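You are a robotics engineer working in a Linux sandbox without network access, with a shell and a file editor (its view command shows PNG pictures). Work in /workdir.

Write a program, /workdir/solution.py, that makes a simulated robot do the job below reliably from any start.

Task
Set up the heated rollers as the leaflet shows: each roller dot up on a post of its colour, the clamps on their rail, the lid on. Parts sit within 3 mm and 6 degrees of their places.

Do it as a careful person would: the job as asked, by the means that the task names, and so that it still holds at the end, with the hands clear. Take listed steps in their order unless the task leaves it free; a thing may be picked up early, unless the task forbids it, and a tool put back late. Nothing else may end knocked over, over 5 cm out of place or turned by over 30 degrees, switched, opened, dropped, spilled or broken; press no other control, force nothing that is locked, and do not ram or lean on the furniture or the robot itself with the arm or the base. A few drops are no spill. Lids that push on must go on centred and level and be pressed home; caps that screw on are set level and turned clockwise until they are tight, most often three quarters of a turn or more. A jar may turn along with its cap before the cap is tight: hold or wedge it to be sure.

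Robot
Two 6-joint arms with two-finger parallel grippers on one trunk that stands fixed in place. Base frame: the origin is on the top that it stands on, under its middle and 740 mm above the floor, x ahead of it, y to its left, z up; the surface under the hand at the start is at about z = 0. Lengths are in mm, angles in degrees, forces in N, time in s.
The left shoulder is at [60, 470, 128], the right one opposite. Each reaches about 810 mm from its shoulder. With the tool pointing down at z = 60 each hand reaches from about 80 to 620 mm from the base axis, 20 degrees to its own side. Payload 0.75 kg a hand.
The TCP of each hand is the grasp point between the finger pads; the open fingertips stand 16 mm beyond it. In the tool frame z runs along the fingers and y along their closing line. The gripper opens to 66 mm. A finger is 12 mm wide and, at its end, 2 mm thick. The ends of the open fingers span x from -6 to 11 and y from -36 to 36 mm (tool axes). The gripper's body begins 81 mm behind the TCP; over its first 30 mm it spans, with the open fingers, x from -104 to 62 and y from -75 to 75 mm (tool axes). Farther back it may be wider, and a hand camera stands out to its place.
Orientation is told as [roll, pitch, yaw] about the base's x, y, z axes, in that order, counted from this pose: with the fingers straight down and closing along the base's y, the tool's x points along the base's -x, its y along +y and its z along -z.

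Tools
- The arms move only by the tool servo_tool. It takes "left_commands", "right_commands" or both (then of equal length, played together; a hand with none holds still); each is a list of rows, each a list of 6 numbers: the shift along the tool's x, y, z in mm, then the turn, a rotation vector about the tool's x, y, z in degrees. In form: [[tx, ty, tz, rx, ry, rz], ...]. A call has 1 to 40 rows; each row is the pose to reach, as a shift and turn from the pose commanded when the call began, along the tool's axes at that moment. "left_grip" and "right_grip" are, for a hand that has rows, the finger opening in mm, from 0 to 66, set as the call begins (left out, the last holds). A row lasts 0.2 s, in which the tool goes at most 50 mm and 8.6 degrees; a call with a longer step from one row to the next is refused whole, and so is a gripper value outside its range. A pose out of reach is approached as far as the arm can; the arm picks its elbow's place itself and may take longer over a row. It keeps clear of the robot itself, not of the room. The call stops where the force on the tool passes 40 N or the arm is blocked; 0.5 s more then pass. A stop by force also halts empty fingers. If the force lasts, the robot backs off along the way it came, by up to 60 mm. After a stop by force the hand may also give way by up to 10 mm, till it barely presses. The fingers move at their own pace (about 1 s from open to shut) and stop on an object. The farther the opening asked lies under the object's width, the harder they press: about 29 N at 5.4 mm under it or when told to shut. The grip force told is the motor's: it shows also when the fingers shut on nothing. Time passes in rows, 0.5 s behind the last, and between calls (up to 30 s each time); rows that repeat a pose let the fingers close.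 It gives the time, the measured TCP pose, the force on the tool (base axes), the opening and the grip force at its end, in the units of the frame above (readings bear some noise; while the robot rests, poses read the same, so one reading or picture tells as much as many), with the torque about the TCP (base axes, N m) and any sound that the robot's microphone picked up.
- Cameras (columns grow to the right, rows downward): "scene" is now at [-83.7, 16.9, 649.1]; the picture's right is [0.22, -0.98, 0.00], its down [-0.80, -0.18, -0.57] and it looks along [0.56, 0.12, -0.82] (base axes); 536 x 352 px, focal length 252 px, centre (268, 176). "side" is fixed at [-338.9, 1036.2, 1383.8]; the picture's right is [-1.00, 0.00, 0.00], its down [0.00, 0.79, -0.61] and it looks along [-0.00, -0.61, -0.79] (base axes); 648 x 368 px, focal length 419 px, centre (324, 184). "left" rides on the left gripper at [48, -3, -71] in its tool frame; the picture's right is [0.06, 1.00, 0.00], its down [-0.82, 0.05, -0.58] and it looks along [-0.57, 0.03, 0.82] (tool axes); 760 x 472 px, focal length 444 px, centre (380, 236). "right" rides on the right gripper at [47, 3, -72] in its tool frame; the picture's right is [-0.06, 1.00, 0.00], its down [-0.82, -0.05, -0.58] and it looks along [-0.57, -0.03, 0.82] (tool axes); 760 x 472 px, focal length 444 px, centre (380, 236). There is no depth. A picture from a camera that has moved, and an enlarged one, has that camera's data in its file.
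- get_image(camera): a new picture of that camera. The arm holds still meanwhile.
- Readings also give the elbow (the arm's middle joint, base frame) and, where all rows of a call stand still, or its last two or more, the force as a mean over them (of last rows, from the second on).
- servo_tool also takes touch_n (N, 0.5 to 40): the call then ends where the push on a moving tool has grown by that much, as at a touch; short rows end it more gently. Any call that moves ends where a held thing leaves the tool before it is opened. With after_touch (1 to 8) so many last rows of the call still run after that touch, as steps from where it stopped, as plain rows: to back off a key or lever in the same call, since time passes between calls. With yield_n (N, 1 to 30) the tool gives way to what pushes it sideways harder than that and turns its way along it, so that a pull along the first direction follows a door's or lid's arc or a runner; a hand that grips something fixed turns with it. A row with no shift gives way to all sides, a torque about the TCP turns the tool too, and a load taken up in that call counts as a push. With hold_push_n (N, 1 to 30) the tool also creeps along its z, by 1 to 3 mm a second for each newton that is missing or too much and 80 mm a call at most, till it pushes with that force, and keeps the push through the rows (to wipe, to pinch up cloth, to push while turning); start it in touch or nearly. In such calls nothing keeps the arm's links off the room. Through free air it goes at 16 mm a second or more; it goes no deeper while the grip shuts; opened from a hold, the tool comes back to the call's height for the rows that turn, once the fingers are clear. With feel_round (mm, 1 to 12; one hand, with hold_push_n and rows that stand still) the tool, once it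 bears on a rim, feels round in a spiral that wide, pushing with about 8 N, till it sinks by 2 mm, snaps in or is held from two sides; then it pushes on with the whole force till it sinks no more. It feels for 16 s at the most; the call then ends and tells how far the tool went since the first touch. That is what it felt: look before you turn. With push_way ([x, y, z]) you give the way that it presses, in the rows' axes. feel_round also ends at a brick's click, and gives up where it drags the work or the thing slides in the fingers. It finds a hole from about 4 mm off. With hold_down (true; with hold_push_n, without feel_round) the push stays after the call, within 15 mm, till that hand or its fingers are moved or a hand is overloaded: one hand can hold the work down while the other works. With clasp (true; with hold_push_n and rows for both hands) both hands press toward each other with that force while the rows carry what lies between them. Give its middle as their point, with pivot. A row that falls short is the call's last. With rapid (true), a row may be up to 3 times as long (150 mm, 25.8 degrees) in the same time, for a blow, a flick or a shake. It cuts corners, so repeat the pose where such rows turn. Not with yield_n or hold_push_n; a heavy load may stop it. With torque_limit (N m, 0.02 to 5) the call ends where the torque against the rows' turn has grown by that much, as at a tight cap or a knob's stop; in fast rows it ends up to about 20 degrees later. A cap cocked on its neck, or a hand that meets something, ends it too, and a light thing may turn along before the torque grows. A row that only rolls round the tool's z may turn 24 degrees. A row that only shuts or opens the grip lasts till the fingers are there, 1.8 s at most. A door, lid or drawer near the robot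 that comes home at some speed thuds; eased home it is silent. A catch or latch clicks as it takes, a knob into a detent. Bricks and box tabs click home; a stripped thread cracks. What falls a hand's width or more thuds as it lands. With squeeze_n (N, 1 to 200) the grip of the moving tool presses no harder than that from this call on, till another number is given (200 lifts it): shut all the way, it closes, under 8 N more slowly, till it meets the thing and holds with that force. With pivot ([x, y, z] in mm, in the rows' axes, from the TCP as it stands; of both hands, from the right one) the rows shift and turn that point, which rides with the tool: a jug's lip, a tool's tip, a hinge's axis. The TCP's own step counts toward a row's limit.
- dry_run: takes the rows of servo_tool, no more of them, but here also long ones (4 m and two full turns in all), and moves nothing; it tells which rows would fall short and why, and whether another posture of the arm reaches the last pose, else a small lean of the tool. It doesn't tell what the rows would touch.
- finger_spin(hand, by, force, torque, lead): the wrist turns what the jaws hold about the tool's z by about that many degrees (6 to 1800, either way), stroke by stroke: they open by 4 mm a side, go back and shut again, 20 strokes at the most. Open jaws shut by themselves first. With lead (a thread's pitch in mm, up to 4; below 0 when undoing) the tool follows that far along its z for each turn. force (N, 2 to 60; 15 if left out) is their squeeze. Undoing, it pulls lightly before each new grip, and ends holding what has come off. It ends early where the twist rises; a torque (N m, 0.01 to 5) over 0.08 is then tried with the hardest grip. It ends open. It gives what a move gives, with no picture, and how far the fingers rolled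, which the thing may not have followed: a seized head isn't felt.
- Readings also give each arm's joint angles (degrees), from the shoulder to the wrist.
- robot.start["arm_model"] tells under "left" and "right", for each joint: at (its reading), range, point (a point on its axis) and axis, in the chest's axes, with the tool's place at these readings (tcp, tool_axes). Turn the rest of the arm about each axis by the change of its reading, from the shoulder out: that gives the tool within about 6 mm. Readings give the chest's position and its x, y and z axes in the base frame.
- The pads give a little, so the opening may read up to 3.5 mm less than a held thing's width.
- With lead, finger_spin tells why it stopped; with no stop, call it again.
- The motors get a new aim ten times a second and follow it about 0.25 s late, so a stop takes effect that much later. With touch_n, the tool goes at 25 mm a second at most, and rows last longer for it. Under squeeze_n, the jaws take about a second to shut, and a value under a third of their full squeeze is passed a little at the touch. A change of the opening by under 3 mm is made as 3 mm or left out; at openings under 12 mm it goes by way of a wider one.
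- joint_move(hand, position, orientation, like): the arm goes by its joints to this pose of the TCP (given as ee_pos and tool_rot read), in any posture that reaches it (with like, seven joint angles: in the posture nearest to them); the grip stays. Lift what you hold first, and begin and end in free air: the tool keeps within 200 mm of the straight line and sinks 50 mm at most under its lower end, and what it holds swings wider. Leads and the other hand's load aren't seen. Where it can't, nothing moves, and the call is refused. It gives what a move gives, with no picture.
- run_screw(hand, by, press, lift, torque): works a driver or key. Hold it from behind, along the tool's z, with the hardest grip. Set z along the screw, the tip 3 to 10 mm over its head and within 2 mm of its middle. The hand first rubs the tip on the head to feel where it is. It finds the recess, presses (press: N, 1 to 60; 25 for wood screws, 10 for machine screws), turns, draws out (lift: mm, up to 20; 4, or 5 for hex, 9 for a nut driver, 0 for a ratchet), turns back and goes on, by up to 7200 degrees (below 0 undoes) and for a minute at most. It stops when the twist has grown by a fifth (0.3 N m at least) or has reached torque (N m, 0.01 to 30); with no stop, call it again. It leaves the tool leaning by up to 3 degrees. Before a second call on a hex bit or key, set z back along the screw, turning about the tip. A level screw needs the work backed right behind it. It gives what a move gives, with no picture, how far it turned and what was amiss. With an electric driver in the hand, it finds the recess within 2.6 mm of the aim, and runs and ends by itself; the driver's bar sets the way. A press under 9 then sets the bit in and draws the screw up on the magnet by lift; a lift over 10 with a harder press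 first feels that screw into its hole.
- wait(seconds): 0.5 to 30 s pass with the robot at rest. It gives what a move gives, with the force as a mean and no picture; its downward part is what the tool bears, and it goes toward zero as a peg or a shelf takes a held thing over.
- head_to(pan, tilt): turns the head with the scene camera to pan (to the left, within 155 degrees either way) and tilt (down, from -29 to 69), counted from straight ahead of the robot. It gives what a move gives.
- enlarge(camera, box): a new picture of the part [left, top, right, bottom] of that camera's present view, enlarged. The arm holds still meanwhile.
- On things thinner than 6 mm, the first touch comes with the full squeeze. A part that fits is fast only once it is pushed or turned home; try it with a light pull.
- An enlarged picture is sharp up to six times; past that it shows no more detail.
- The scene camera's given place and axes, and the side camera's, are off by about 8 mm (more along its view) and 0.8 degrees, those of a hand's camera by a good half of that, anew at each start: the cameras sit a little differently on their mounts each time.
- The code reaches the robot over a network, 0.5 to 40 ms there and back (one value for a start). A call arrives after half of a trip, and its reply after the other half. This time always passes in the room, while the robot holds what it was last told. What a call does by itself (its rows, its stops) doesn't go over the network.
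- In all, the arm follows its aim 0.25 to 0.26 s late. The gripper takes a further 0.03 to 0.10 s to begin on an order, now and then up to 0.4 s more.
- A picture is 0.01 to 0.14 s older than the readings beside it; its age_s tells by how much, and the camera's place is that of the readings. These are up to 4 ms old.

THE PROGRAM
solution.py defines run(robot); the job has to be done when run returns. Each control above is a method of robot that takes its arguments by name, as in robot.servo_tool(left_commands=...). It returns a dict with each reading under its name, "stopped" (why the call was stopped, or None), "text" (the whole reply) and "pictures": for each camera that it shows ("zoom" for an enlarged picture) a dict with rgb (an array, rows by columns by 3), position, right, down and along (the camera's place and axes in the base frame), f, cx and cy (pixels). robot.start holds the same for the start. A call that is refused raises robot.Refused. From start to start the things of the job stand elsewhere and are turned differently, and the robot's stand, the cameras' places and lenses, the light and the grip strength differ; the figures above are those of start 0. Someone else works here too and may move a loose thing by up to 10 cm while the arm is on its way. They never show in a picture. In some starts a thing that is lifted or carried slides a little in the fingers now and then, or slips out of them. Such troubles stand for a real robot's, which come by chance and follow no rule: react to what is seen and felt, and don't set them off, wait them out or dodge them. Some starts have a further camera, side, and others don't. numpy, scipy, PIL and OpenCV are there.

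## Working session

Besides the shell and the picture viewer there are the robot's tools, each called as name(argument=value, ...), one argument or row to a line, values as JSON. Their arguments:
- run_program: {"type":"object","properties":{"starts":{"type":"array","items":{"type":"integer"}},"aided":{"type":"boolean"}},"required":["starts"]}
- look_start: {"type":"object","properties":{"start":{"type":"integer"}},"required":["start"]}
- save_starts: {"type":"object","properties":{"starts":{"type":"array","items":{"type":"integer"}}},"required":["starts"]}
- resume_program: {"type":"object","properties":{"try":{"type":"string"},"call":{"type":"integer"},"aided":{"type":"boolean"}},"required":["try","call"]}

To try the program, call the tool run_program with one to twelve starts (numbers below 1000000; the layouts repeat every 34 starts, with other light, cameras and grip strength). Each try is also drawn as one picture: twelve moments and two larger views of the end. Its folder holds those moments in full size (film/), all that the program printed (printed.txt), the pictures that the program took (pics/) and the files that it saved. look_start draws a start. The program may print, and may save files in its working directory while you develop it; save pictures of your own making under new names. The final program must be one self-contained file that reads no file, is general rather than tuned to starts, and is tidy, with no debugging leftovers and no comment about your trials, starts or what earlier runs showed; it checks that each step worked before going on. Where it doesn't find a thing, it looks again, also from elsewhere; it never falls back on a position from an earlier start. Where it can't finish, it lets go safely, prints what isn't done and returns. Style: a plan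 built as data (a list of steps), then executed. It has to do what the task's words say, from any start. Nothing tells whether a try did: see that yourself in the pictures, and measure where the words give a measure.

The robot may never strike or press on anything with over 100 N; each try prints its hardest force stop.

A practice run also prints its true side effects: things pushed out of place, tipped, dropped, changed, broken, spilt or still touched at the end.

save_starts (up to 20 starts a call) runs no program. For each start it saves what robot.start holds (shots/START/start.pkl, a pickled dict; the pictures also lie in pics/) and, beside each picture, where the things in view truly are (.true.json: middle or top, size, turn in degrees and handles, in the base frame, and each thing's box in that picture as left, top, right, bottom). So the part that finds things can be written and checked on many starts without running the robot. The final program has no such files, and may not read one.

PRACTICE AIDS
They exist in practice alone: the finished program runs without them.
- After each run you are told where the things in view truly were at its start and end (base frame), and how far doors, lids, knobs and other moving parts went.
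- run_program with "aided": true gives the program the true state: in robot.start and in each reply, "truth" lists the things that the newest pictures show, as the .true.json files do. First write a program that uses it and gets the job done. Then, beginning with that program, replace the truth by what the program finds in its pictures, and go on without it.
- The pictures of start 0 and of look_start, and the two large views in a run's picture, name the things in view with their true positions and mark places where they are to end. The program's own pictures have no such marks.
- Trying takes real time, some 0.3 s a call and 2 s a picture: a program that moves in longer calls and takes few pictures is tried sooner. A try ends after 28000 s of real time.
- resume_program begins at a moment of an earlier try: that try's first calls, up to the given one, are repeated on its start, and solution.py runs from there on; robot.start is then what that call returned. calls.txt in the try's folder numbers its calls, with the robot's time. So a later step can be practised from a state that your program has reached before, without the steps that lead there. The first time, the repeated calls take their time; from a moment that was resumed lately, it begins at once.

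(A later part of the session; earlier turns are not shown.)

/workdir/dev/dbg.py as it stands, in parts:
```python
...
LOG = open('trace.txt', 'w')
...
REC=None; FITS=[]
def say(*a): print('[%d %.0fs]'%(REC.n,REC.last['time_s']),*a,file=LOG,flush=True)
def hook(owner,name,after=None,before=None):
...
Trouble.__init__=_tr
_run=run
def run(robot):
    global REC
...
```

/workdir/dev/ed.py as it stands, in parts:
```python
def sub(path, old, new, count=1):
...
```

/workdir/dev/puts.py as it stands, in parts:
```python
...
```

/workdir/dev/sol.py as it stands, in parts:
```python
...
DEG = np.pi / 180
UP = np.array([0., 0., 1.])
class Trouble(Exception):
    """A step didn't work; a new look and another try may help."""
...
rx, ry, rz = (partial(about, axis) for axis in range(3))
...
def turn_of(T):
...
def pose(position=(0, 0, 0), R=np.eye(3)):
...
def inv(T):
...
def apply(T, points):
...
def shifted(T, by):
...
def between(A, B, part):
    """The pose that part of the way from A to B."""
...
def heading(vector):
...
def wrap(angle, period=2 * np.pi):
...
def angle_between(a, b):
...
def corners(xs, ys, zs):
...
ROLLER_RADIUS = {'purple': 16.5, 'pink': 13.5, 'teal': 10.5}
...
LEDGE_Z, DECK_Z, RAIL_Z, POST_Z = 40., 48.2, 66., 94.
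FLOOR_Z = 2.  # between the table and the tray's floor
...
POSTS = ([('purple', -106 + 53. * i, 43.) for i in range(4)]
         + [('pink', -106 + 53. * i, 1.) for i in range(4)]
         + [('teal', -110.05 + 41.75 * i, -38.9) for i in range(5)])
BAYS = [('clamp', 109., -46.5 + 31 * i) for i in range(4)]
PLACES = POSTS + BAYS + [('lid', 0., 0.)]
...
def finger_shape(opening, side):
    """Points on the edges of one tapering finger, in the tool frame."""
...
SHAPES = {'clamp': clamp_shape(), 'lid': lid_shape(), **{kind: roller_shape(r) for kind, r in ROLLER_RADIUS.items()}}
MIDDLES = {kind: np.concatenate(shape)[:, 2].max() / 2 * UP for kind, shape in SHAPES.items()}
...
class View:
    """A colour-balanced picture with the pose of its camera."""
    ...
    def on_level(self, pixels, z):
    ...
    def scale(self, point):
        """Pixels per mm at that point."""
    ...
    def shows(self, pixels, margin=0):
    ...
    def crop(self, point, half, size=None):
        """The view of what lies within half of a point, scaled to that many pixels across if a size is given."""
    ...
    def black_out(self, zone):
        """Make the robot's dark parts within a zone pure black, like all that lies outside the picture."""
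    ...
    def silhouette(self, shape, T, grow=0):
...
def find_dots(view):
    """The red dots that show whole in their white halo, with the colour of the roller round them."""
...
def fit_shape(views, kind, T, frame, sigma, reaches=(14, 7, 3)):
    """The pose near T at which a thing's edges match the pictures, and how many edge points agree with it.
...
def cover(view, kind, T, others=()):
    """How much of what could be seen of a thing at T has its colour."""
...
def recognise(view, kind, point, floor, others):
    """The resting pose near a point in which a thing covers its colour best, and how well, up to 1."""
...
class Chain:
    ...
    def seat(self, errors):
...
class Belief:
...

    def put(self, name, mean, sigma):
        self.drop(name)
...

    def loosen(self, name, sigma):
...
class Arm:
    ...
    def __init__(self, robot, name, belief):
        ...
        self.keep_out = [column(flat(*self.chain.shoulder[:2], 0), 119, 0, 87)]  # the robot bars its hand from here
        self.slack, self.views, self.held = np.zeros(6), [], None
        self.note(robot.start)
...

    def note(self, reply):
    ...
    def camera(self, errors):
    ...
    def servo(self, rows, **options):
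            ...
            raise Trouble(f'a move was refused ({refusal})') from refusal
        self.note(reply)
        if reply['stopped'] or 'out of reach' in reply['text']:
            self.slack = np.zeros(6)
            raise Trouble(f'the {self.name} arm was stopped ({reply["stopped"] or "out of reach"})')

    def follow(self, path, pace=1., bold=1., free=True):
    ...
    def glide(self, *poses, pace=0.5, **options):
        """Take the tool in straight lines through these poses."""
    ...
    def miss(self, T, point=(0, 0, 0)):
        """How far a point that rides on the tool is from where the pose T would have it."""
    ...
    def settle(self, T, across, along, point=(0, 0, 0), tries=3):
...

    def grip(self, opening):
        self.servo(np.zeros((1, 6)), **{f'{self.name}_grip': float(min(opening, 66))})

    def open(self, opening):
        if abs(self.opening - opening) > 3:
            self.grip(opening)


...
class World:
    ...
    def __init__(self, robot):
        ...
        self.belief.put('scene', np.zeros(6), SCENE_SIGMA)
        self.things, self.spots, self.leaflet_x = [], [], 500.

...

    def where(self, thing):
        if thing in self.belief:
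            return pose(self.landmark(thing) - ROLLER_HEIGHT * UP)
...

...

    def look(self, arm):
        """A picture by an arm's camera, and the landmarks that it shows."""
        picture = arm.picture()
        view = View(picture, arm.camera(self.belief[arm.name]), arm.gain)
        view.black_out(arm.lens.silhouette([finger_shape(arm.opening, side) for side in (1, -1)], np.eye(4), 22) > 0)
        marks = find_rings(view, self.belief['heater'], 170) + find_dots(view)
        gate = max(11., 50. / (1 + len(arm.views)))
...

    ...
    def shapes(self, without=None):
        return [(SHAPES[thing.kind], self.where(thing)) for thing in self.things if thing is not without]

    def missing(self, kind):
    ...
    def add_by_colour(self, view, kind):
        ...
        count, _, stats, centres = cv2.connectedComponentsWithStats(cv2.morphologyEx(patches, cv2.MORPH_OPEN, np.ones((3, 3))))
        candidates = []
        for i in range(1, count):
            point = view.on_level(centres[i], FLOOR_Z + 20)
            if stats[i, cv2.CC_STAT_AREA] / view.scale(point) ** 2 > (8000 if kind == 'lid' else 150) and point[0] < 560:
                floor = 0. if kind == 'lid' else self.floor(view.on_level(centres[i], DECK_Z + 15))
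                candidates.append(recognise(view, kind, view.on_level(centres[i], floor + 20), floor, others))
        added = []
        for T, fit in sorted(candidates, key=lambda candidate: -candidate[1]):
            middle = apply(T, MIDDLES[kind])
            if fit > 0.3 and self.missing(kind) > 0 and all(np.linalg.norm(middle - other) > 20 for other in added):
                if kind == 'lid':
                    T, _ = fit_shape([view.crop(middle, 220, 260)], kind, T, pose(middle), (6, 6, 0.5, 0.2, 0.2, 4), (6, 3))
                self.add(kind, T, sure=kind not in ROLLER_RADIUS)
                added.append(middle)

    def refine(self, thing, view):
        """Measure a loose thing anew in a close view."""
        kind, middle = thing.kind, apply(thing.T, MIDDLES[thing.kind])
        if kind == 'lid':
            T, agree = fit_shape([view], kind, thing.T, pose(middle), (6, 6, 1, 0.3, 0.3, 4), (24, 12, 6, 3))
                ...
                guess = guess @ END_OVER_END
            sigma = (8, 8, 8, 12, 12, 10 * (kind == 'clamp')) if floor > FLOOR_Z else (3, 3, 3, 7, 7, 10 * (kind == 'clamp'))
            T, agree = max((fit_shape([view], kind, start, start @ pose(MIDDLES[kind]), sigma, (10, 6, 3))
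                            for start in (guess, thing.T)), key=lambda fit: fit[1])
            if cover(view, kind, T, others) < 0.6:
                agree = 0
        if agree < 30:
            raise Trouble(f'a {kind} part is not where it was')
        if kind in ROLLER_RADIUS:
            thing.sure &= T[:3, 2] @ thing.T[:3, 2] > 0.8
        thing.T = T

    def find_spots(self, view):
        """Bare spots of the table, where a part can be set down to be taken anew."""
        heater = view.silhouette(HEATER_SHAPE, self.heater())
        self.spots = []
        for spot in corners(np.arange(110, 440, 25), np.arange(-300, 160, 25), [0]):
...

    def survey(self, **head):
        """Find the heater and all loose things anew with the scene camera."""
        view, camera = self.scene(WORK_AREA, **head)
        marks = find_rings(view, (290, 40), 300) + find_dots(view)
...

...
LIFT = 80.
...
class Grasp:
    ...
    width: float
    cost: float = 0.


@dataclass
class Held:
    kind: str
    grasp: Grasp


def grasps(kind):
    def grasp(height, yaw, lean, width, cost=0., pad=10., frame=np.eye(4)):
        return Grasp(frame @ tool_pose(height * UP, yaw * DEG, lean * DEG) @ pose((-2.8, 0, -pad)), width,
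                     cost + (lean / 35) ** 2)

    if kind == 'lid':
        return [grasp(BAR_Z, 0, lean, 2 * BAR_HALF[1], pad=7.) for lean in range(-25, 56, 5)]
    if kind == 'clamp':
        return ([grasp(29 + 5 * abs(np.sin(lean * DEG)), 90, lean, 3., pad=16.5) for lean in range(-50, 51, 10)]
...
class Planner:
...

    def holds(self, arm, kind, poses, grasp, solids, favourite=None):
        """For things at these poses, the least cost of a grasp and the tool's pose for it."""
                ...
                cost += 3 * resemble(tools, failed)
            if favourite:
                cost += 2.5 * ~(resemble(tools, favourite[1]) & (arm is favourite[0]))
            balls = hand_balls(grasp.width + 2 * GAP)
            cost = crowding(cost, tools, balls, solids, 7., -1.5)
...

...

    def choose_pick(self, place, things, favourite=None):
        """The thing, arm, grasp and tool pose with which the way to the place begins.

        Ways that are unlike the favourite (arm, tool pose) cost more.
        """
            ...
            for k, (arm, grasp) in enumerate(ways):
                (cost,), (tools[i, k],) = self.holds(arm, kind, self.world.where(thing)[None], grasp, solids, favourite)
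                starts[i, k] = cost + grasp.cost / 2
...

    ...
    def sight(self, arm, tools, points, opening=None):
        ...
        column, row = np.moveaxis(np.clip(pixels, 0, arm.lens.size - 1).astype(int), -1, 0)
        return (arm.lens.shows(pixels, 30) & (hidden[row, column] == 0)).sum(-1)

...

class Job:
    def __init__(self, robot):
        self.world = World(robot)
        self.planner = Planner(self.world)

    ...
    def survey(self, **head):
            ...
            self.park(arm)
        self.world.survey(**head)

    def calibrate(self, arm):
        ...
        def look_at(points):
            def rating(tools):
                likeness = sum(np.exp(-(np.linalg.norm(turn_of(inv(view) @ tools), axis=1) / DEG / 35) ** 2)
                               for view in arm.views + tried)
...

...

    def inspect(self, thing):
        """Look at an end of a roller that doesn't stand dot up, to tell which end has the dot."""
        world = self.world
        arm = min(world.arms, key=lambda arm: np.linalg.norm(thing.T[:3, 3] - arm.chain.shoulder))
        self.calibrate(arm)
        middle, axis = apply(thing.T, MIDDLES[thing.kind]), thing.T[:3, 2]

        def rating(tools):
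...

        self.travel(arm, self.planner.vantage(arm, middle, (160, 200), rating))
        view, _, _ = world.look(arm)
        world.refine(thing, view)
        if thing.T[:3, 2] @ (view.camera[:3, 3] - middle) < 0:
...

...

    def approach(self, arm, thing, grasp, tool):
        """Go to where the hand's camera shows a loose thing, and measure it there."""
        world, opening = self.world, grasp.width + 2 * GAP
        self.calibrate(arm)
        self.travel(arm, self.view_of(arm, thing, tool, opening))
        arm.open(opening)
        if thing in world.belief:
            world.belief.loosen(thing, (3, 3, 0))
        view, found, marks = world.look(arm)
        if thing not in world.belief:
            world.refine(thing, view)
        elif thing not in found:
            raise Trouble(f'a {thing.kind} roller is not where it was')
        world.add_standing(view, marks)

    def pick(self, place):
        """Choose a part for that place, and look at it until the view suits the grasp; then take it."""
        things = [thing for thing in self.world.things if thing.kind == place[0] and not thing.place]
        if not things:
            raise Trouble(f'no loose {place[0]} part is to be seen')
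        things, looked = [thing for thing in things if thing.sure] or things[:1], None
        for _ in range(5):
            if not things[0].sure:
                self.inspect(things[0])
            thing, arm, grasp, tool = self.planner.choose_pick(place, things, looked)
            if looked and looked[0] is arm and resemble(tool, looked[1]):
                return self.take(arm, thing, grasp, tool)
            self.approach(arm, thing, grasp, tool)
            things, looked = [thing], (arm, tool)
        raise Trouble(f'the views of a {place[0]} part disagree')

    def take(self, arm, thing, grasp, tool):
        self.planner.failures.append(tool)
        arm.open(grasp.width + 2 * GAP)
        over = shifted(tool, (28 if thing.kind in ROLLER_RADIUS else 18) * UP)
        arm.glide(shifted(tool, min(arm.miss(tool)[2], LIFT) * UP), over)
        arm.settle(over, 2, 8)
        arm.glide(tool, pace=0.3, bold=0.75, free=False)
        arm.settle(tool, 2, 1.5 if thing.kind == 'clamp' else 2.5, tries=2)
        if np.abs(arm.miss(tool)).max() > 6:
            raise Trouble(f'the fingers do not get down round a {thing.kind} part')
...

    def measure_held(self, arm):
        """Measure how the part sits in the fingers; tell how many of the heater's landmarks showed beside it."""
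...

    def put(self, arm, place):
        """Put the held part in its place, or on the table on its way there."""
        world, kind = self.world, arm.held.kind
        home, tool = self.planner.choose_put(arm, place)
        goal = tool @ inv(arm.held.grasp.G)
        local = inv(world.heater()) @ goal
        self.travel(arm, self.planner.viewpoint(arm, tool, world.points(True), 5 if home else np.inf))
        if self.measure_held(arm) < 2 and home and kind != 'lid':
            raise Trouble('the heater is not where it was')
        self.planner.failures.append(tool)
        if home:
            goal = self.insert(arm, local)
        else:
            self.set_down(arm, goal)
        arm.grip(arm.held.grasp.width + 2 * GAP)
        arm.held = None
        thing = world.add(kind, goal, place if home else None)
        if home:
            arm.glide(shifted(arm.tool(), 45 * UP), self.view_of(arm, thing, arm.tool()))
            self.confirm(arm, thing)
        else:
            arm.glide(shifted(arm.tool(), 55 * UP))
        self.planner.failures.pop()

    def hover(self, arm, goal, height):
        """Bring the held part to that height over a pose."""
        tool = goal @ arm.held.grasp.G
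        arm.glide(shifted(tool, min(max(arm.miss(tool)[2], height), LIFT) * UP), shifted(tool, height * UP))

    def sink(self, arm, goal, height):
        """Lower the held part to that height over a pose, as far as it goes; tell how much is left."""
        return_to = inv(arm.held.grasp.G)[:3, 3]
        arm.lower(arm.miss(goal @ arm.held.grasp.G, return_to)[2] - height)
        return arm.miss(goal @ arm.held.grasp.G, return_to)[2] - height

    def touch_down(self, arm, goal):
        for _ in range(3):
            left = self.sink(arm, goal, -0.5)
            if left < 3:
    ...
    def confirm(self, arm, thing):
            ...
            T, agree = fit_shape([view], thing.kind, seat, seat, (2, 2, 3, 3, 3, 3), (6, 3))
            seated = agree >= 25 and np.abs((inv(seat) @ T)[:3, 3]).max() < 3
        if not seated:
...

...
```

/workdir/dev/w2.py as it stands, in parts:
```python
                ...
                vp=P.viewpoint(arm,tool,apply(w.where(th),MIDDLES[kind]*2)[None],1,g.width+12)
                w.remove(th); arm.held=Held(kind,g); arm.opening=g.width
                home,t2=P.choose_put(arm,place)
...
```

```bash
cd /workdir/dev && python v.py 015_start4 0 436 442 216 && cp g.png g1.png && python v.py 015_start0 0 384 390 70 && cp g.png g2.png && python v.py 015_start3 0 262 265 268 && python -c "
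import cv2,numpy as np
cv2.imwrite('g.png',np.concatenate([cv2.imread(f) for f in ('g1.png','g2.png','g.png')]))"; grep -n "grip 0 " ../runs/015_start4/trace.txt | tail -7; grep -A14 "^\[208 " ../runs/015_start4/trace.txt | cut -c1-130
```

```text
387:[334 556s]    grip 0 -> 19.4 20.5
416:[361 591s]    grip 0 -> 2.5 21.0
437:[377 621s]    grip 0 -> 2.5 21.2
460:[393 650s]    grip 0 -> 2.5 21.3
478:[406 677s]    grip 0 -> 2.5 21.0
505:[426 709s]    grip 0 -> 2.5 21.0
523:[439 736s]    grip 0 -> 0.0 15.0
[208 356s]   look r marks 2 found 1 heater 1 res 0.1/0.1 jit [ 0.1 -0.1 -0.1 -0.  -0.  -0. ] H [294.8 134.9  19.1]
[208 356s]   fit pink agree 228 d [-0.1 -0.  -0.1] [0.1 1.7 0. ] at [296.1 134.2 139.6]
[209 358s]    glide r z165 miss [ 1.4 -1.1  1.7] rot [-0.3 -0.1 -0.1] F [2.8 8.6 1.2]
[210 359s]    glide r z165 miss [-0.2  0.3  1.2] rot [ 0.2 -0.1 -0. ] F [ 1.4  2.8 -0.7]
[211 360s]    glide r z139 miss [ 0.2 -0.3  4.7] rot [ 0.6 -0.  -0.2] F [0.5 1.2 1. ]
[212 362s]    glide r z109 miss [-0.3  0.8 18.4] rot [ 1.  -0.3 -0.2] F [-4.7 -8.4 14.2]
[213 363s]    glide r z109 miss [-0.4 -0.6 -1.2] rot [ 0.5 -0.2  0. ] F [-3.5 -6.1 13.1]
[214 364s]    grip 39.0 -> 39.1 0.2
[215 366s]    glide r z150 miss [ 1.2 -0.3 11.4] rot [ 0.9 -0.5 -0.3] F [-0.1  0.3 -1.4]
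[216 366s]   look r marks 2 found 2 heater 2 res 0.0/0.0 jit [-0.1 -0.  -0.  -0.   0.   0. ] H [294.8 134.9  19.1]
[216 366s] TROUBLE a pink part does not sit in its place
[217 368s]    glide r z232 miss [-0.9 -1.3 13.2] rot [ 0.9 -0.3 -0.1] F [-2.1 -7.4 -3.6]
[224 374s]   fit lid agree 113 d [6.1 3.2 0.1] [ 0.1 -0.1 -3.3] at [440.1 395.8  52.6]
[224 374s] SURVEY H [294.8 134.9  19.1] missing {} scene [  5.9  -1.4 -10.3   0.1   0.5   0.7] [('clamp', array([ 339.6, -383.4,  
[224 374s]  PICK ('pink', 53.0, 1.0) l at [ 197.2 -204.8    2. ] lean 40 w 27.0
[225 382s]   travel l [ 189.6 -176.5  110.5] lean 40 q [-81.  40.  61.  10.  40.  -5.] miss [ 1.7  2.8 -1.1]
```

View /workdir/dev/g.png

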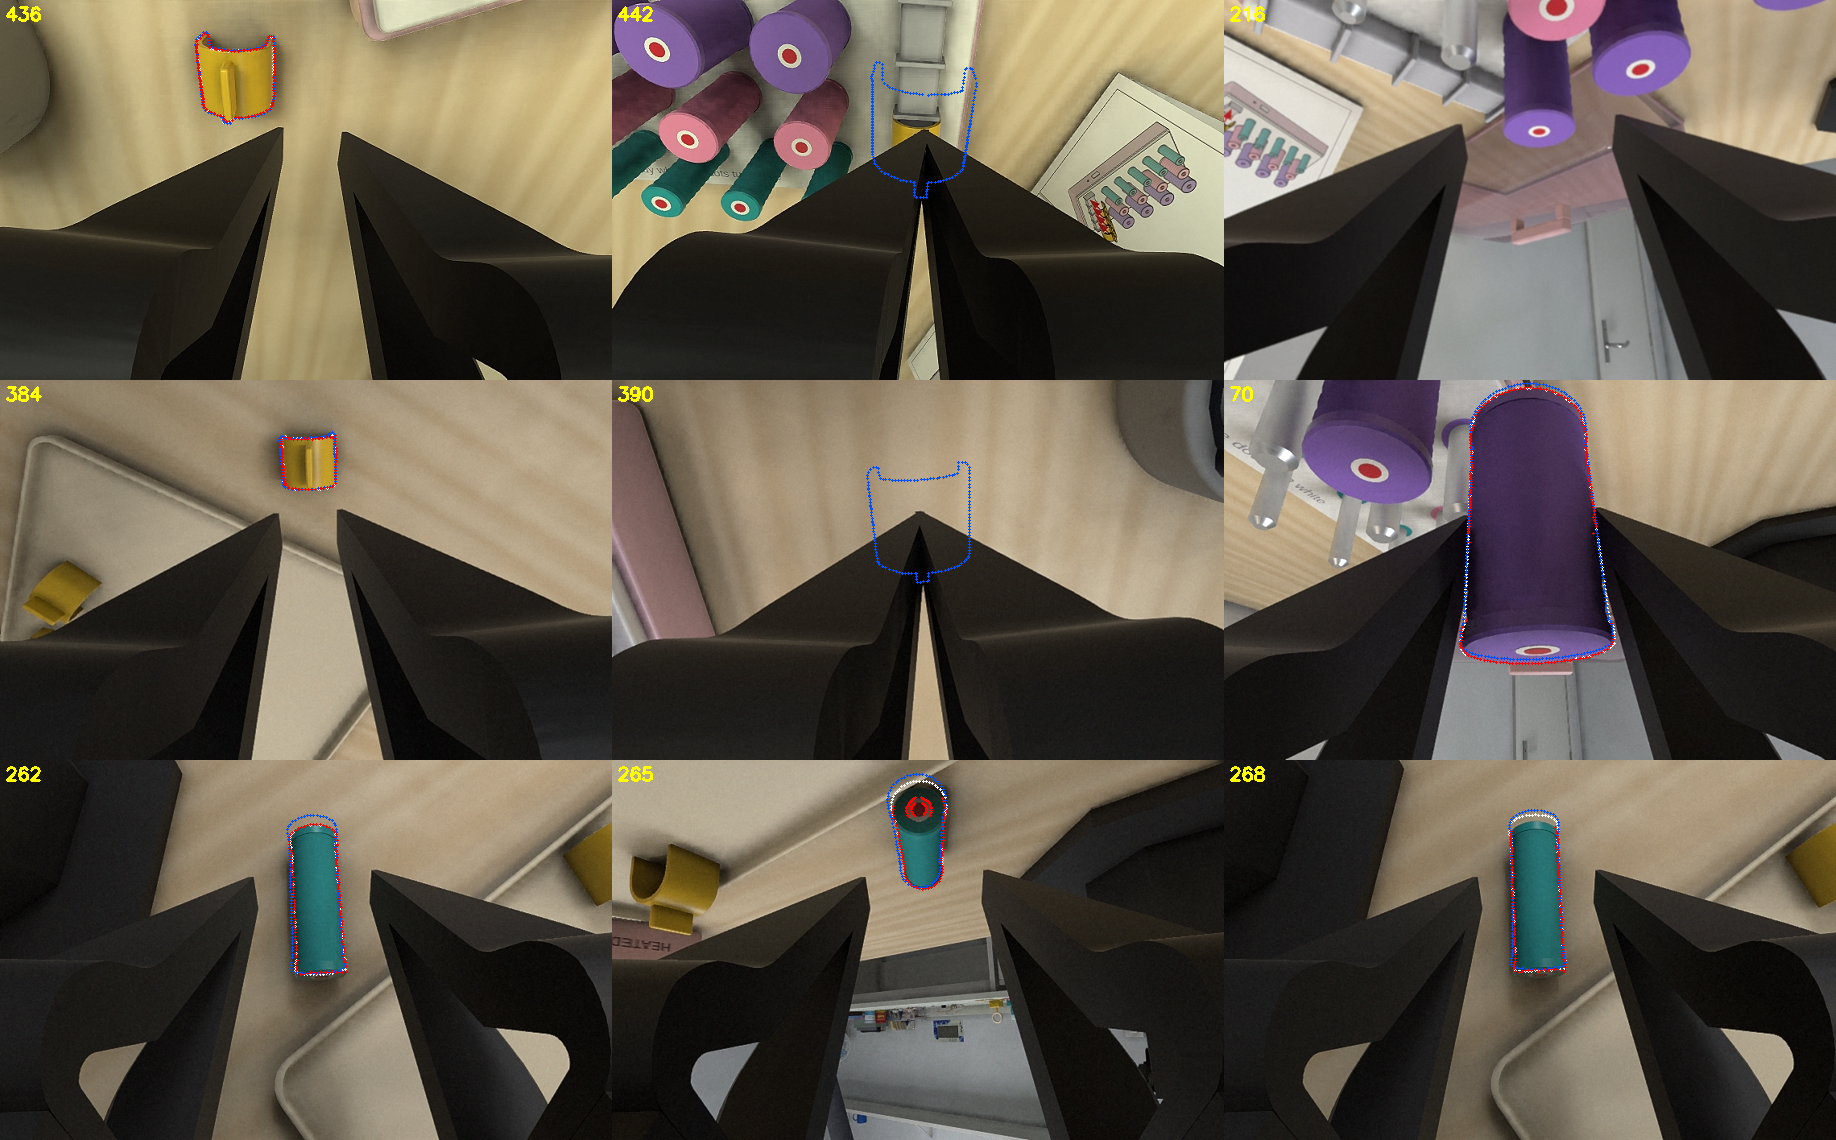

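```bash
cd /workdir && for s in 4 0; do grep "SURVEY" runs/015_start$s/trace.txt | tail -3 | sed 's/.*scene//; s/array//g' | cut -c1-260; done; grep -n "PICK\|TROUBLE" runs/015_start4/trace.txt | head -5 | cut -c1-120;  python dev/puts.py 015_start4 | tail -5 | cut -c1-420
```

```text
 [  6.2  -1.4 -10.1   0.1   0.4   0.7] [('clamp', ([ 340.6, -383.5,    2. ])), ('clamp', ([ 456.3, -382.9,    2. ])), ('clamp', ([ 397.7, -382.9,    2. ])), ('clamp', ([ 240.1, -282.7,    2. ])), ('lid', ([440.5, 396.2,   0.1]))]
 [  6.3  -1.3 -10.2   0.1   0.4   0.6] [('clamp', ([130.3, -80.4,   2. ])), ('lid', ([440.2, 396. ,   0.1]))]
 [  6.3  -1.3 -10.2   0.1   0.4   0.6] [('clamp', ([130.3, -80.4,   2. ])), ('lid', ([440.2, 396. ,   0.1]))]
 [-3.7  4.7  7.8 -0.7 -0.6  0.3] [('clamp', ([ 192. , -274.9,    2. ])), ('clamp', ([ 458.2, -383.4,    2. ])), ('clamp', ([ 341.6, -383.7,    2. ])), ('clamp', ([ 400.8, -384.6,    2. ])), ('lid', ([356.9, 464.7,  -0.1]))]
 [-3.6  4.8  7.8 -0.7 -0.6  0.3] [('clamp', ([ 458.2, -383.3,    2. ])), ('clamp', ([ 341.6, -383.7,    2. ])), ('clamp', ([ 400.8, -384.6,    2. ])), ('lid', ([356.8, 464.6,  -0.1]))]
 [-3.6  4.8  7.8 -0.7 -0.6  0.3] [('clamp', ([ 458.2, -383.3,    2. ])), ('clamp', ([ 341.6, -383.7,    2. ])), ('clamp', ([ 400.8, -384.5,    2. ])), ('lid', ([356.9, 464.7,  -0.1]))]
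3:[8 5s]  PICK ('purple', -106.0, 43.0) r at [ 464.4 -323.     2. ] lean 30 w 33.0
19:[27 53s]  PICK ('purple', -106.0, 43.0) r at [ 456.9 -332.9    2. ] lean 30 w 33.0
40:[44 79s]  PICK ('purple', -53.0, 43.0) r at [ 282.8 -182.7    2. ] lean 30 w 33.0
43:[46 83s]  PICK ('purple', -53.0, 43.0) r at [ 281.7 -183.5    2.2] lean 30 w 33.0
74:[73 122s]  PICK ('purple', 0.0, 43.0) r at [ 398.5 -232.6    2.5] lean 0 w 33.0
407 clam 10 H[294.7 135. 19.1] z123[-1.2 -2.2 0.5] H[294.7 134.9 19.1] z120[-0.3 -1.8 0.6] z120[-0.8 -0.9 -0.4] z120[-0.1 0.9 -0.5] z120[0.8 -2.6 -1.2] z94[-0.2 -1.2 1.1] z91[0.3 -0.4 -0.7] G z189[0.1 1. 0.4] H[294.8 134.9 19.1]
427 clamT 0 H[294.8 134.9 19.1] z61[0.8 -1. 0.3] z44[-0.3 0.6 0.5] G z99[-0.3 1.4 0. ]
440 clam 0 H[294.7 134.9 19.1] ! the clamp part is not seen in the hand z264[0.3 -0.1 0.7]
450 clam 0 H[294.7 134.9 19.1] ! the clamp part is not seen in the hand z265[-0.9 -0.4 -0.8]
460 clam 0 H[294.7 134.9 19.1] ! the clamp part is not seen in the hand
```

```bash
cd /workdir/dev && python - <<'E'
from ed import *
# ---- arm: lost parts
sub('30_arm.py',"self.slack, self.views, self.held = np.zeros(6), [], None","self.slack, self.views, self.held, self.shut = np.zeros(6), [], None, False")
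sub('30_arm.py',"""        self.note(reply)
        if reply['stopped'] or""","""        self.note(reply)
        if self.held and self.opening < self.held.grasp.least_opening():
            kind, self.held, self.slack = self.held.kind, None, np.zeros(6)
            raise Trouble(f'a {kind} part has slipped out of the fingers')
        if reply['stopped'] or""")
sub('30_arm.py',"""    def grip(self, opening):
""","""    def grip(self, opening):
        self.shut = opening == 0
""")
sub('30_arm.py',"""        if abs(self.opening - opening) > 3:
""","""        if self.shut or abs(self.opening - opening) > 3:
""")
sub('50_plan.py',"""    cost: float = 0.


@dataclass
class Held:
    kind: str
    grasp: Grasp
""","""    cost: float = 0.

    def least_opening(self):
        return max(self.width - 6, 1)

    def wide_opening(self):
        return self.width + 2 * GAP


@dataclass
class Held:
    \"\"\"A part in a hand, which took it with the tool at origin; tries counts the attempts to put it somewhere.\"\"\"
    kind: str
    grasp: Grasp
    origin: np.ndarray
    tries: int = 0
""")
sub('50_plan.py',"hand_balls(grasp.width + 2 * GAP)","hand_balls(grasp.wide_opening())")
sub('50_plan.py',"cost += 2.5 * ~(resemble(tools, favourite[1]) & (arm is favourite[0]))","cost += 3 * len(looks) * ~(resemble(tools, looks[-1][1]) & (arm is looks[-1][0]))")
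sub('50_plan.py',"            if favourite:\n","            if looks:\n")
sub('50_plan.py',"solids, favourite=None):","solids, looks=()):")
sub('50_plan.py',"things, favourite=None):","things, looks=()):")
sub('50_plan.py',"Ways that are unlike the favourite (arm, tool pose) cost more.","looks are the (arm, tool pose) for which the thing has been looked at; ways unlike the last cost more.")
sub('50_plan.py',"grasp, solids, favourite)","grasp, solids, looks)")
sub('50_plan.py',"arm.lens.shows(pixels, 30)","arm.lens.shows(pixels, 42)")

# ---- world
sub('40_world.py',"self.things, self.spots, self.leaflet_x = [], [], 500.","self.things, self.spots, self.refuted, self.leaflet_x = [], [], [], 500.")
sub('40_world.py',"""    def where(self, thing):
""","""    def loose(self, kind):
        return [thing for thing in self.things if thing.kind == kind and not thing.place]

    def sits_in(self, place, T):
        \"\"\"Whether a clamp or the lid at T is in that place, either way round.\"\"\"
        off = inv(self.seat(place)) @ T
        return (np.linalg.norm(apply(off, MIDDLES[place[0]]) - MIDDLES[place[0]]) < 2.7
                and angle_between(off[:3, 2], UP) < 5 and abs(wrap(heading(off[:3, 0]) / DEG, 180)) < 5)

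    def where(self, thing):
""")
sub('40_world.py',"""        return [(SHAPES[thing.kind], self.where(thing)) for thing in self.things if thing is not without]
""","""        return ([(SHAPES[thing.kind], self.where(thing)) for thing in self.things if thing is not without]
                + [(SHAPES[arm.held.kind], arm.tool() @ inv(arm.held.grasp.G)) for arm in self.arms if arm.held])
""")
between('40_world.py',"        candidates = []\n","    def refine(","""        candidates = []
        for i in range(1, count):
            point = view.on_level(centres[i], FLOOR_Z + 20)
            large = stats[i, cv2.CC_STAT_AREA] / view.scale(point) ** 2 > (8000 if kind == 'lid' else 150)
            if large and -20 < point[0] < 560 and abs(point[1]) < 650:
                floor = 0. if kind == 'lid' else self.floor(view.on_level(centres[i], DECK_Z + 15))
                T, fit = recognise(view, kind, view.on_level(centres[i], floor + 20), floor, others)
                middle = apply(T, MIDDLES[kind])
                doubts = sum(np.linalg.norm(middle - spot) < 15 for spot in self.refuted)
                candidates.append((fit - 0.15 * doubts, T, middle))
        added = []
        for fit, T, middle in sorted(candidates, key=lambda candidate: -candidate[0]):
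            if fit > 0.3 and self.missing(kind) > 0 and all(np.linalg.norm(middle - other) > 20 for other in added):
                if kind == 'lid':
                    T, _ = fit_shape([view.crop(middle, 220, 260)], kind, T, pose(middle), (6, 6, 0.5, 0.2, 0.2, 4), (6, 3))
                self.add(kind, T, sure=kind not in ROLLER_RADIUS)
                added.append(middle)

""")
sub('40_world.py',"""            sigma = (8, 8, 8, 12, 12, 10 * (kind == 'clamp')) if floor > FLOOR_Z else (3, 3, 3, 7, 7, 10 * (kind == 'clamp'))
            T, agree = max((fit_shape([view], kind, start, start @ pose(MIDDLES[kind]), sigma, (10, 6, 3))
                            for start in (guess, thing.T)), key=lambda fit: fit[1])
""","""            sigma = (8, 8, 8, 12, 12, 12) if floor > FLOOR_Z else (4, 4, 3 if kind == 'clamp' else 0.6, 5, 5, 10)
            T, agree = max((fit_shape([view], kind, start, pose(apply(start, MIDDLES[kind])), sigma, (10, 6, 3))
                            for start in (guess, thing.T)), key=lambda fit: fit[1])
""")
sub('40_world.py',"""        if agree < 30:
            raise""","""        if agree < 30:
            self.refuted.append(middle)
            raise""")
sub('40_world.py',"""        thing.T = T

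""","""        thing.T = T
        for place in PLACES[len(POSTS):]:
            if place[0] == kind and not self.filled(place) and self.sits_in(place, T):
                thing.place = place

""")
sub('40_world.py',"def survey(self, **head):","def survey(self):")
sub('40_world.py',"self.scene(WORK_AREA, **head)","self.scene(WORK_AREA)")

# ---- job
sub('60_job.py',"def survey(self, **head):","def survey(self):")
sub('60_job.py',"self.world.survey(**head)","self.world.survey()")
sub('60_job.py',"""        arm = min(world.arms, key=lambda arm: np.linalg.norm(thing.T[:3, 3] - arm.chain.shoulder))
        self.calibrate(arm)
        middle, axis = apply(thing.T, MIDDLES[thing.kind]), thing.T[:3, 2]
""","""        middle, axis = apply(thing.T, MIDDLES[thing.kind]), thing.T[:3, 2]
""")
sub('60_job.py',"""        self.travel(arm, self.planner.vantage(arm, middle, (160, 200), rating))
        view, _, _ = world.look(arm)
        world.refine""","""        view, _, _ = self.look_from(middle, (160, 200), rating)
        world.refine""")
sub('60_job.py',"""        def rating(tools):
            slant =""","""        def rating(arm, tools):
            slant =""")
sub('60_job.py',"""    def inspect(self, thing):""","""    def look_from(self, point, distances, rating):
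        \"\"\"Look at a point with the nearer hand's camera, from the pose that rates best.\"\"\"
        arm = min(self.world.arms, key=lambda arm: np.linalg.norm(point - arm.chain.shoulder))
        self.calibrate(arm)
        self.travel(arm, self.planner.vantage(arm, point, distances, partial(rating, arm)))
        return self.world.look(arm)

    def search(self, kind):
        \"\"\"Look for a part that the survey doesn't show: to the sides, then down on the heater and round it.\"\"\"
        world = self.world

        def from_above(arm, tools):
            return angle_between(tools[:, :3, :3] @ arm.mount[:3, 2], -UP) / 8

        for side in (-1, 1):
            view, _ = world.scene(corners((0, 540), (side * 150, side * 650), (0,)), side * 45)
            world.take_stock(view, find_dots(view))
            if world.loose(kind):
                return
        for x, y in ((0, 0), (0, 110), (0, -110), (170, 0), (-170, 0)):
            view, _, marks = self.look_from(apply(world.heater(), (x, y, 40)), (240, 280, 320), from_above)
            world.take_stock(view, marks)
            if world.missing(kind) <= 0:
                return
        raise Trouble(f'no loose {kind} part is to be seen')

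    def inspect(self, thing):""")
between('60_job.py',"    def approach(","    def measure_held(","""    def approach(self, arm, thing, grasp, tool):
        \"\"\"Go to where the hand's camera shows a loose thing, and measure it there.\"\"\"
        world = self.world
        self.calibrate(arm)
        self.travel(arm, self.view_of(arm, thing, tool, grasp.wide_opening()))
        arm.open(grasp.wide_opening())
        dotted = thing in world.belief
        if dotted:
            world.belief.loosen(thing, (3, 3, 0))
        view, found, marks = world.look(arm)
        if not dotted:
            world.refine(thing, view)
        elif thing not in found:
            world.remove(thing)
        world.add_standing(view, marks)
        if thing not in world.things and world.missing(thing.kind) > 0:
            raise Trouble(f'a {thing.kind} roller is not where it was')

    def pick(self, place):
        \"\"\"Choose a part for that place, and look at it until the view suits the grasp; then take it.\"\"\"
        world, kind = self.world, place[0]
        thing, looks = None, []
        for _ in range(6):
            if world.filled(place):
                return
            things = world.loose(kind)
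            if thing in things:
                things = [thing]
            else:
                things, looks = [thing for thing in things if thing.sure] or things[:1], []
            if not things:
                self.search(kind)
            elif not things[0].sure:
                thing = things[0]
                self.inspect(thing)
            else:
                thing, arm, grasp, tool = self.planner.choose_pick(place, things, looks)
                if looks and looks[-1][0] is arm and resemble(tool, looks[-1][1]):
                    return self.take(arm, thing, grasp, tool)
                self.approach(arm, thing, grasp, tool)
                looks.append((arm, tool))
        raise Trouble(f'the views of a {kind} part disagree')

    def take(self, arm, thing, grasp, tool):
        world, kind = self.world, thing.kind
        self.planner.failures.append(tool)
        arm.open(grasp.wide_opening())
        over = shifted(tool, (28 if kind in ROLLER_RADIUS else 18) * UP)
        arm.glide(shifted(tool, min(arm.miss(tool)[2], LIFT) * UP), over)
        arm.settle(over, 2, 8)
        if cover(world.view(arm), kind, world.where(thing), world.shapes(thing)) < 0.5:
            raise Trouble(f'a {kind} part has gone from before the fingers')
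        arm.glide(tool, pace=0.3, bold=0.75, free=False)
        arm.settle(tool, 2, 1.5 if kind == 'clamp' else 2.5, tries=2)
        if np.abs(arm.miss(tool)).max() > 6:
            raise Trouble(f'the fingers do not get down round a {kind} part')
        arm.grip(0)
        if not grasp.least_opening() < arm.opening < grasp.width + 3:
            raise Trouble(f'the fingers have not shut on a {kind} part')
        off = inv(tool) @ arm.tool()
        G = grasp.G @ pose(off[:3, 3] * (1, 0, 1), ry(turn_of(off)[1]))
        arm.held = Held(kind, Grasp(G, grasp.width), arm.tool())
        world.remove(thing)
        arm.glide(shifted(arm.tool(), LIFT * UP))
        self.planner.failures.pop()

""")
between('60_job.py',"    def put(self","    def hover(","""    def put(self, arm, place):
        \"\"\"Put the held part in its place, or on the table on its way there.\"\"\"
        world, kind = self.world, arm.held.kind
        arm.held.tries += 1
        home, tool = self.planner.choose_put(arm, place)
        goal = tool @ inv(arm.held.grasp.G)
        local = inv(world.heater()) @ goal
        self.travel(arm, self.planner.viewpoint(arm, tool, world.points(True), 5 if home else np.inf))
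        if self.measure_held(arm) < 2 and home and kind != 'lid' and arm.held.tries == 1:
            raise Trouble('too little of the heater shows where it was')
        self.planner.failures.append(tool)
        if home:
            goal = self.insert(arm, local)
        else:
            self.set_down(arm, goal)
        self.let_go(arm)
        thing = world.add(kind, goal, place if home else None)
        if home:
            arm.glide(shifted(arm.tool(), 45 * UP), self.view_of(arm, thing, arm.tool()))
            self.confirm(arm, thing)
        else:
            arm.glide(shifted(arm.tool(), 55 * UP))
        self.planner.failures.pop()

    def put_back(self, arm):
        \"\"\"Set the held part down where it was taken.\"\"\"
        goal = arm.held.origin @ inv(arm.held.grasp.G)
        self.travel(arm, shifted(arm.held.origin, LIFT * UP))
        self.hover(arm, goal, 16)
        self.sink(arm, goal, 0)
        self.let_go(arm)
        arm.glide(shifted(arm.tool(), LIFT * UP))

    def let_go(self, arm):
        grasp, arm.held = arm.held.grasp, None
        arm.grip(grasp.wide_opening())

""")
between('60_job.py',"            seated = agree >= 25",None,"""            seated = agree >= 25 and world.sits_in(thing.place, T)
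        if not seated:
            world.remove(thing)
            raise Trouble(f'a {thing.kind} part does not sit in its place')

    def back_off(self, patience):
        \"\"\"Lift the hands clear; put back any part that has had that many tries.\"\"\"
        for arm in self.world.arms:
            if arm.shut and not arm.held:
                arm.grip(arm.opening + 2 * GAP)
            lowest = apply(arm.tool(), self.planner.balls(arm)[:, :3])[:, 2].min()
            if lowest < CLEAR_Z - 10:
                arm.glide(shifted(arm.tool(), min(CLEAR_Z - lowest, LIFT) * UP), free=False)
            if arm.held and arm.held.tries >= patience:
                self.put_back(arm)

    def attempt(self, action):
        \"\"\"Do something, backing off, looking anew and trying again after any trouble; tell whether it worked.\"\"\"
        for again in range(TRIES):
            try:
                if again:
                    self.back_off(2)
                    self.survey()
                action()
                return True
            except (Trouble, ValueError, cv2.error) as trouble:
                print(f'Trouble: {trouble}')
        return False

    def fill(self, place):
        \"\"\"Bring a part to a place, setting it down on the way as often as that takes.\"\"\"
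        for _ in range(8):
            if self.world.filled(place):
                return
            holder = next((arm for arm in self.world.arms if arm.held), None)
            if holder:
                self.put(holder, place)
            else:
                self.pick(place)
        raise Trouble(f'a {place[0]} part gets no nearer to its place')

    def withdraw(self):
        \"\"\"Leave the hands empty and clear of the work.\"\"\"
        for _ in range(TRIES):
            try:
                self.back_off(0)
                for arm in self.world.arms:
                    self.park(arm)
                return
            except Trouble as trouble:
                print(f'Trouble: {trouble}')


PLAN = ([('survey',)] + [('fill', post) for post in POSTS]
        + [('survey',)] + [('fill', bay) for bay in BAYS]
        + [('survey',), ('fill', PLACES[-1])])


def run(robot):
    job = Job(robot)
    for name, *arguments in PLAN:
        if not job.attempt(partial(getattr(job, name), *arguments)):
            break
    job.withdraw()
    undone = [place[0] for place in PLACES if not job.world.filled(place)]
    print(f'Not in place: {", ".join(undone)}.' if undone else 'The rollers, the clamps and the lid are in place.')
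""")
sub('60_job.py',"""

class Job:""","""
TRIES = 7
CLEAR_Z = 135.  # above all that stands on the table or the heater


class Job:""")
sub('40_world.py',"""    def look(self, arm):
        \"\"\"A picture by an arm's camera, and the landmarks that it shows.\"\"\"
        picture = arm.picture()
        view = View(picture, arm.camera(self.belief[arm.name]), arm.gain)
        view.black_out(arm.lens.silhouette([finger_shape(arm.opening, side) for side in (1, -1)], np.eye(4), 22) > 0)
""","""    def view(self, arm):
        picture = arm.picture()
        view = View(picture, arm.camera(self.belief[arm.name]), arm.gain)
        view.black_out(arm.lens.silhouette([finger_shape(arm.opening, side) for side in (1, -1)], np.eye(4), 22) > 0)
        return view

    def look(self, arm):
        \"\"\"A picture by an arm's camera, and the landmarks that it shows.\"\"\"
        view = self.view(arm)
""")
s=open('dbg.py').read()
s=s.replace("_run=run\n","""hook(None,'cover',lambda r,v,kind,*a: say('   cover %.2f'%r))
_att=Job.attempt
def _attempt(j,action):
    def act():
        try: action()
        except Trouble: raise
        except Exception: traceback.print_exc(file=LOG); raise
    return _att(j,act)
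Job.attempt=_attempt
_print=print
def print(*a,**k):
    if 'file' in k: return _print(*a,**k)
    _print('[%d]'%REC.n,*[str(x).replace('Trouble: ','')[:110] for x in a])
_run=run
""")
open('dbg.py','w').write(s)
s=open('w2.py').read().replace('Held(kind,g)','Held(kind,g,tool)'); open('w2.py','w').write(s)
E
cd ..; ./build.sh dev/dbg.py; python -m pyflakes dev/sol.py 2>&1 | head; cd dev; python w2.py 3 | cut -c1-500
```

```text
python3.13: No module named pyflakes
3 21s pu r0>0/6 | pu r10>10/5 | pu r10>10/4 | pu r20>20/3 | pi r0>0/6 | pi r0>0/5 | pi r0>0/5 | pi r30>60(185,-150) r10>10/4 | te r0>0/5 | te r0>0/6 | te r0>0/5 | te r0>0/5 | te r52>40/5 | cl r0>0/4 | cl r10>10/4 | cl r20>20/6 | cl r30>30/5 | li l25>25/0
```

run_program(
  starts=[3,13,0],
)

```text
start 3: the program ran to its end; ended at 856 s after 632 calls; force stops 0; side effects: none; picture: runs/016_start3/film.png
truly, at the start (base frame, mm): roller heater middle [339.0, -35.0, 47.0], turned -3.0 degrees; large purple hair roller middle [281.0, -185.0, 35.0], turned 90.0 degrees; large purple hair roller middle [397.0, -235.0, 35.0], turned 90.0 degrees; large purple hair roller middle [339.0, -285.0, 35.0], turned 90.0 degrees; large purple hair roller middle [455.0, -335.0, 35.0], turned 90.0 degrees; medium pink hair roller middle [455.0, -185.0, 35.0], turned 90.0 degrees; medium pink hair roller middle [339.0, -235.0, 35.0], turned 90.0 degrees; medium pink hair roller middle [397.0, -285.0, 35.0], turned 90.0 degrees; medium pink hair roller middle [187.0, -281.0, 13.0], turned -3.0 degrees; small teal hair roller middle [339.0, -185.0, 35.0], turned 90.0 degrees; small teal hair roller middle [455.0, -235.0, 35.0], turned 90.0 degrees; small teal hair roller middle [201.0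, -361.0, 10.0], turned 53.0 degrees; small teal hair roller middle [397.0, -335.0, 35.0], turned 90.0 degrees; small teal hair roller middle [397.0, -185.0, 35.0], turned 90.0 degrees; yellow roller clamp middle [266.0, -251.0, 23.0], turned -105.0 degrees; yellow roller clamp middle [339.0, -383.0, 23.0], turned -15.0 degrees
truly, at the end (base frame, mm): roller heater middle [339.0, -34.0, 47.0], turned -3.0 degrees; large purple hair roller middle [341.0, 10.0, 79.0], turned 75.0 degrees; large purple hair roller middle [394.0, 6.0, 79.0], turned 73.0 degrees; large purple hair roller middle [235.0, 15.0, 79.0], turned 117.0 degrees; large purple hair roller middle [289.0, 13.0, 79.0], turned 117.0 degrees; medium pink hair roller middle [339.0, -32.0, 79.0], turned 101.0 degrees; medium pink hair roller middle [286.0, -29.0, 79.0], turned 102.0 degrees; medium pink hair roller middle [233.0, -27.0, 79.0], turned 133.0 degrees; medium pink hair roller middle [392.0, -36.0, 79.0], turned 115.0 degrees; small teal hair roller middle [227.0, -66.0, 79.0], turned 115.0 degrees; small teal hair roller middle [352.0, -73.0, 79.0], turned 131.0 degrees; small teal hair roller middle [394.0, -76.0, 79.0], turned 170.0 degrees; small teal hair roller middle [311.0, -71.0, 79.0], turned 102.0 degrees; small teal hair roller middle [268.0, -69.0, 79.0], turned 85.0 degrees; yellow roller clamp middle [274.0, -252.0, 23.0], turned -106.0 degrees; yellow roller clamp middle [445.0, -86.0, 67.0], turned -3.0 degrees
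[174] a pink part is not where it was
[328] a clamp part does not sit in its place
[386] the clamp part does not go in
[437] the clamp part does not go in
[501] the clamp part does not go in
[552] the clamp part does not go in
[614] the clamp part does not go in
[626] the clamp part is not seen in the hand
[632] Not in place: clamp, clamp, clamp, clamp, lid.
[632] calls 632 sim 856 real 1125

start 13: the program ran to its end; ended at 847 s after 629 calls; force stops 0; side effects: none; picture: runs/016_start13/film.png
truly, at the start (base frame, mm): roller heater middle [346.0, -47.0, 47.0], turned 180.0 degrees; large purple hair roller middle [281.0, -185.0, 35.0], turned 90.0 degrees; large purple hair roller middle [397.0, -235.0, 35.0], turned 90.0 degrees; large purple hair roller middle [339.0, -285.0, 35.0], turned 90.0 degrees; large purple hair roller middle [455.0, -335.0, 35.0], turned 90.0 degrees; medium pink hair roller middle [455.0, -185.0, 35.0], turned 90.0 degrees; medium pink hair roller middle [339.0, -235.0, 35.0], turned 90.0 degrees; medium pink hair roller middle [397.0, -285.0, 35.0], turned 90.0 degrees; medium pink hair roller middle [178.0, -268.0, 31.0], turned 14.0 degrees; small teal hair roller middle [339.0, -185.0, 35.0], turned 90.0 degrees; small teal hair roller middle [455.0, -235.0, 35.0], turned 90.0 degrees; small teal hair roller middle [176.0, -349.0, 31.0], turned -68.0 degrees; small teal hair roller middle [397.0, -335.0, 35.0], turned 90.0 degrees; small teal hair roller middle [397.0, -185.0, 35.0], turned 90.0 degrees; yellow roller clamp middle [139.0, -329.0, 19.0], turned -167.0 degrees; yellow roller clamp middle [339.0, -383.0, 23.0], turned -15.0 degrees
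truly, at the end (base frame, mm): roller heater middle [346.0, -47.0, 47.0], turned 180.0 degrees; large purple hair roller middle [399.0, -92.0, 79.0], turned 76.0 degrees; large purple hair roller middle [345.0, -91.0, 79.0], turned 104.0 degrees; large purple hair roller middle [451.0, -91.0, 79.0], turned 105.0 degrees; large purple hair roller middle [293.0, -91.0, 79.0], turned 88.0 degrees; medium pink hair roller middle [346.0, -49.0, 79.0], turned 101.0 degrees; medium pink hair roller middle [399.0, -49.0, 79.0], turned 103.0 degrees; medium pink hair roller middle [452.0, -50.0, 79.0], turned 134.0 degrees; medium pink hair roller middle [293.0, -48.0, 79.0], turned 59.0 degrees; small teal hair roller middle [373.0, -9.0, 79.0], turned 88.0 degrees; small teal hair roller middle [414.0, -10.0, 79.0], turned 120.0 degrees; small teal hair roller middle [289.0, -8.0, 79.0], turned -109.0 degrees; small teal hair roller middle [331.0, -9.0, 79.0], turned 151.0 degrees; small teal hair roller middle [456.0, -10.0, 79.0], turned 99.0 degrees; yellow roller clamp middle [236.0, -93.0, 67.0], turned 179.0 degrees; yellow roller clamp middle [237.0, 1.0, 67.0], turned 0.0 degrees
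[291] a clamp part does not sit in its place
[349] a clamp part does not sit in its place
[389] a clamp part does not sit in its place
[435] a clamp part does not sit in its place
[474] a lid part is not where it was
[487] a lid part is not where it was
[500] a lid part is not where it was
[513] a lid part is not where it was
[551] no loose lid part is to be seen
[589] no loose lid part is to be seen
[627] no loose lid part is to be seen
[629] Not in place: lid.
[629] calls 629 sim 848 real 920

start 0: the program ran to its end; ended at 874 s after 575 calls; force stops 0; side effects: none; picture: runs/016_start0/film.png
truly, at the start (base frame, mm): roller heater middle [329.0, 140.0, 47.0], turned 89.0 degrees; large purple hair roller middle [281.0, -185.0, 35.0], turned 90.0 degrees; large purple hair roller middle [397.0, -235.0, 35.0], turned 90.0 degrees; large purple hair roller middle [339.0, -285.0, 35.0], turned 90.0 degrees; large purple hair roller middle [455.0, -335.0, 35.0], turned 90.0 degrees; medium pink hair roller middle [455.0, -185.0, 35.0], turned 90.0 degrees; medium pink hair roller middle [339.0, -235.0, 35.0], turned 90.0 degrees; medium pink hair roller middle [397.0, -285.0, 35.0], turned 90.0 degrees; medium pink hair roller middle [128.0, -263.0, 31.0], turned 52.0 degrees; small teal hair roller middle [339.0, -185.0, 35.0], turned 90.0 degrees; small teal hair roller middle [455.0, -235.0, 35.0], turned 90.0 degrees; small teal hair roller middle [133.0, -325.0, 31.0], turned -175.0 degrees; small teal hair roller middle [397.0, -335.0, 35.0], turned 90.0 degrees; small teal hair roller middle [397.0, -185.0, 35.0], turned 90.0 degrees; yellow roller clamp middle [191.0, -275.0, 19.0], turned -62.0 degrees; yellow roller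 clamp middle [339.0, -383.0, 23.0], turned -15.0 degrees
truly, at the end (base frame, mm): roller heater middle [328.0, 140.0, 47.0], turned 89.0 degrees; large purple hair roller middle [285.0, 141.0, 79.0], turned -77.0 degrees; large purple hair roller middle [285.0, 193.0, 79.0], turned 149.0 degrees; large purple hair roller middle [283.0, 35.0, 79.0], turned 136.0 degrees; large purple hair roller middle [283.0, 88.0, 79.0], turned 149.0 degrees; medium pink hair roller middle [328.0, 192.0, 79.0], turned 150.0 degrees; medium pink hair roller middle [325.0, 34.0, 79.0], turned 59.0 degrees; medium pink hair roller middle [327.0, 139.0, 79.0], turned -178.0 degrees; medium pink hair roller middle [326.0, 87.0, 79.0], turned -175.0 degrees; small teal hair roller middle [365.0, 29.0, 79.0], turned 74.0 degrees; small teal hair roller middle [365.0, 71.0, 79.0], turned 134.0 degrees; small teal hair roller middle [367.0, 197.0, 79.0], turned -131.0 degrees; small teal hair roller middle [367.0, 154.0, 79.0], turned -149.0 degrees; small teal hair roller middle [366.0, 113.0, 79.0], turned 149.0 degrees; yellow roller clamp middle [376.0, 249.0, 67.0], turned 89.0 degrees; yellow roller clamp middle [339.0, -383.0, 23.0], turned -15.0 degrees
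[416] a clamp part has gone from before the fingers
[443] a clamp part does not sit in its place
[471] a clamp part does not sit in its place
[498] a clamp part does not sit in its place
[517] the fingers have not shut on a clamp part
[546] a clamp part does not sit in its place
[573] a clamp part does not sit in its place
[575] Not in place: clamp, clamp, clamp, clamp, lid.
[575] calls 575 sim 874 real 1007
```

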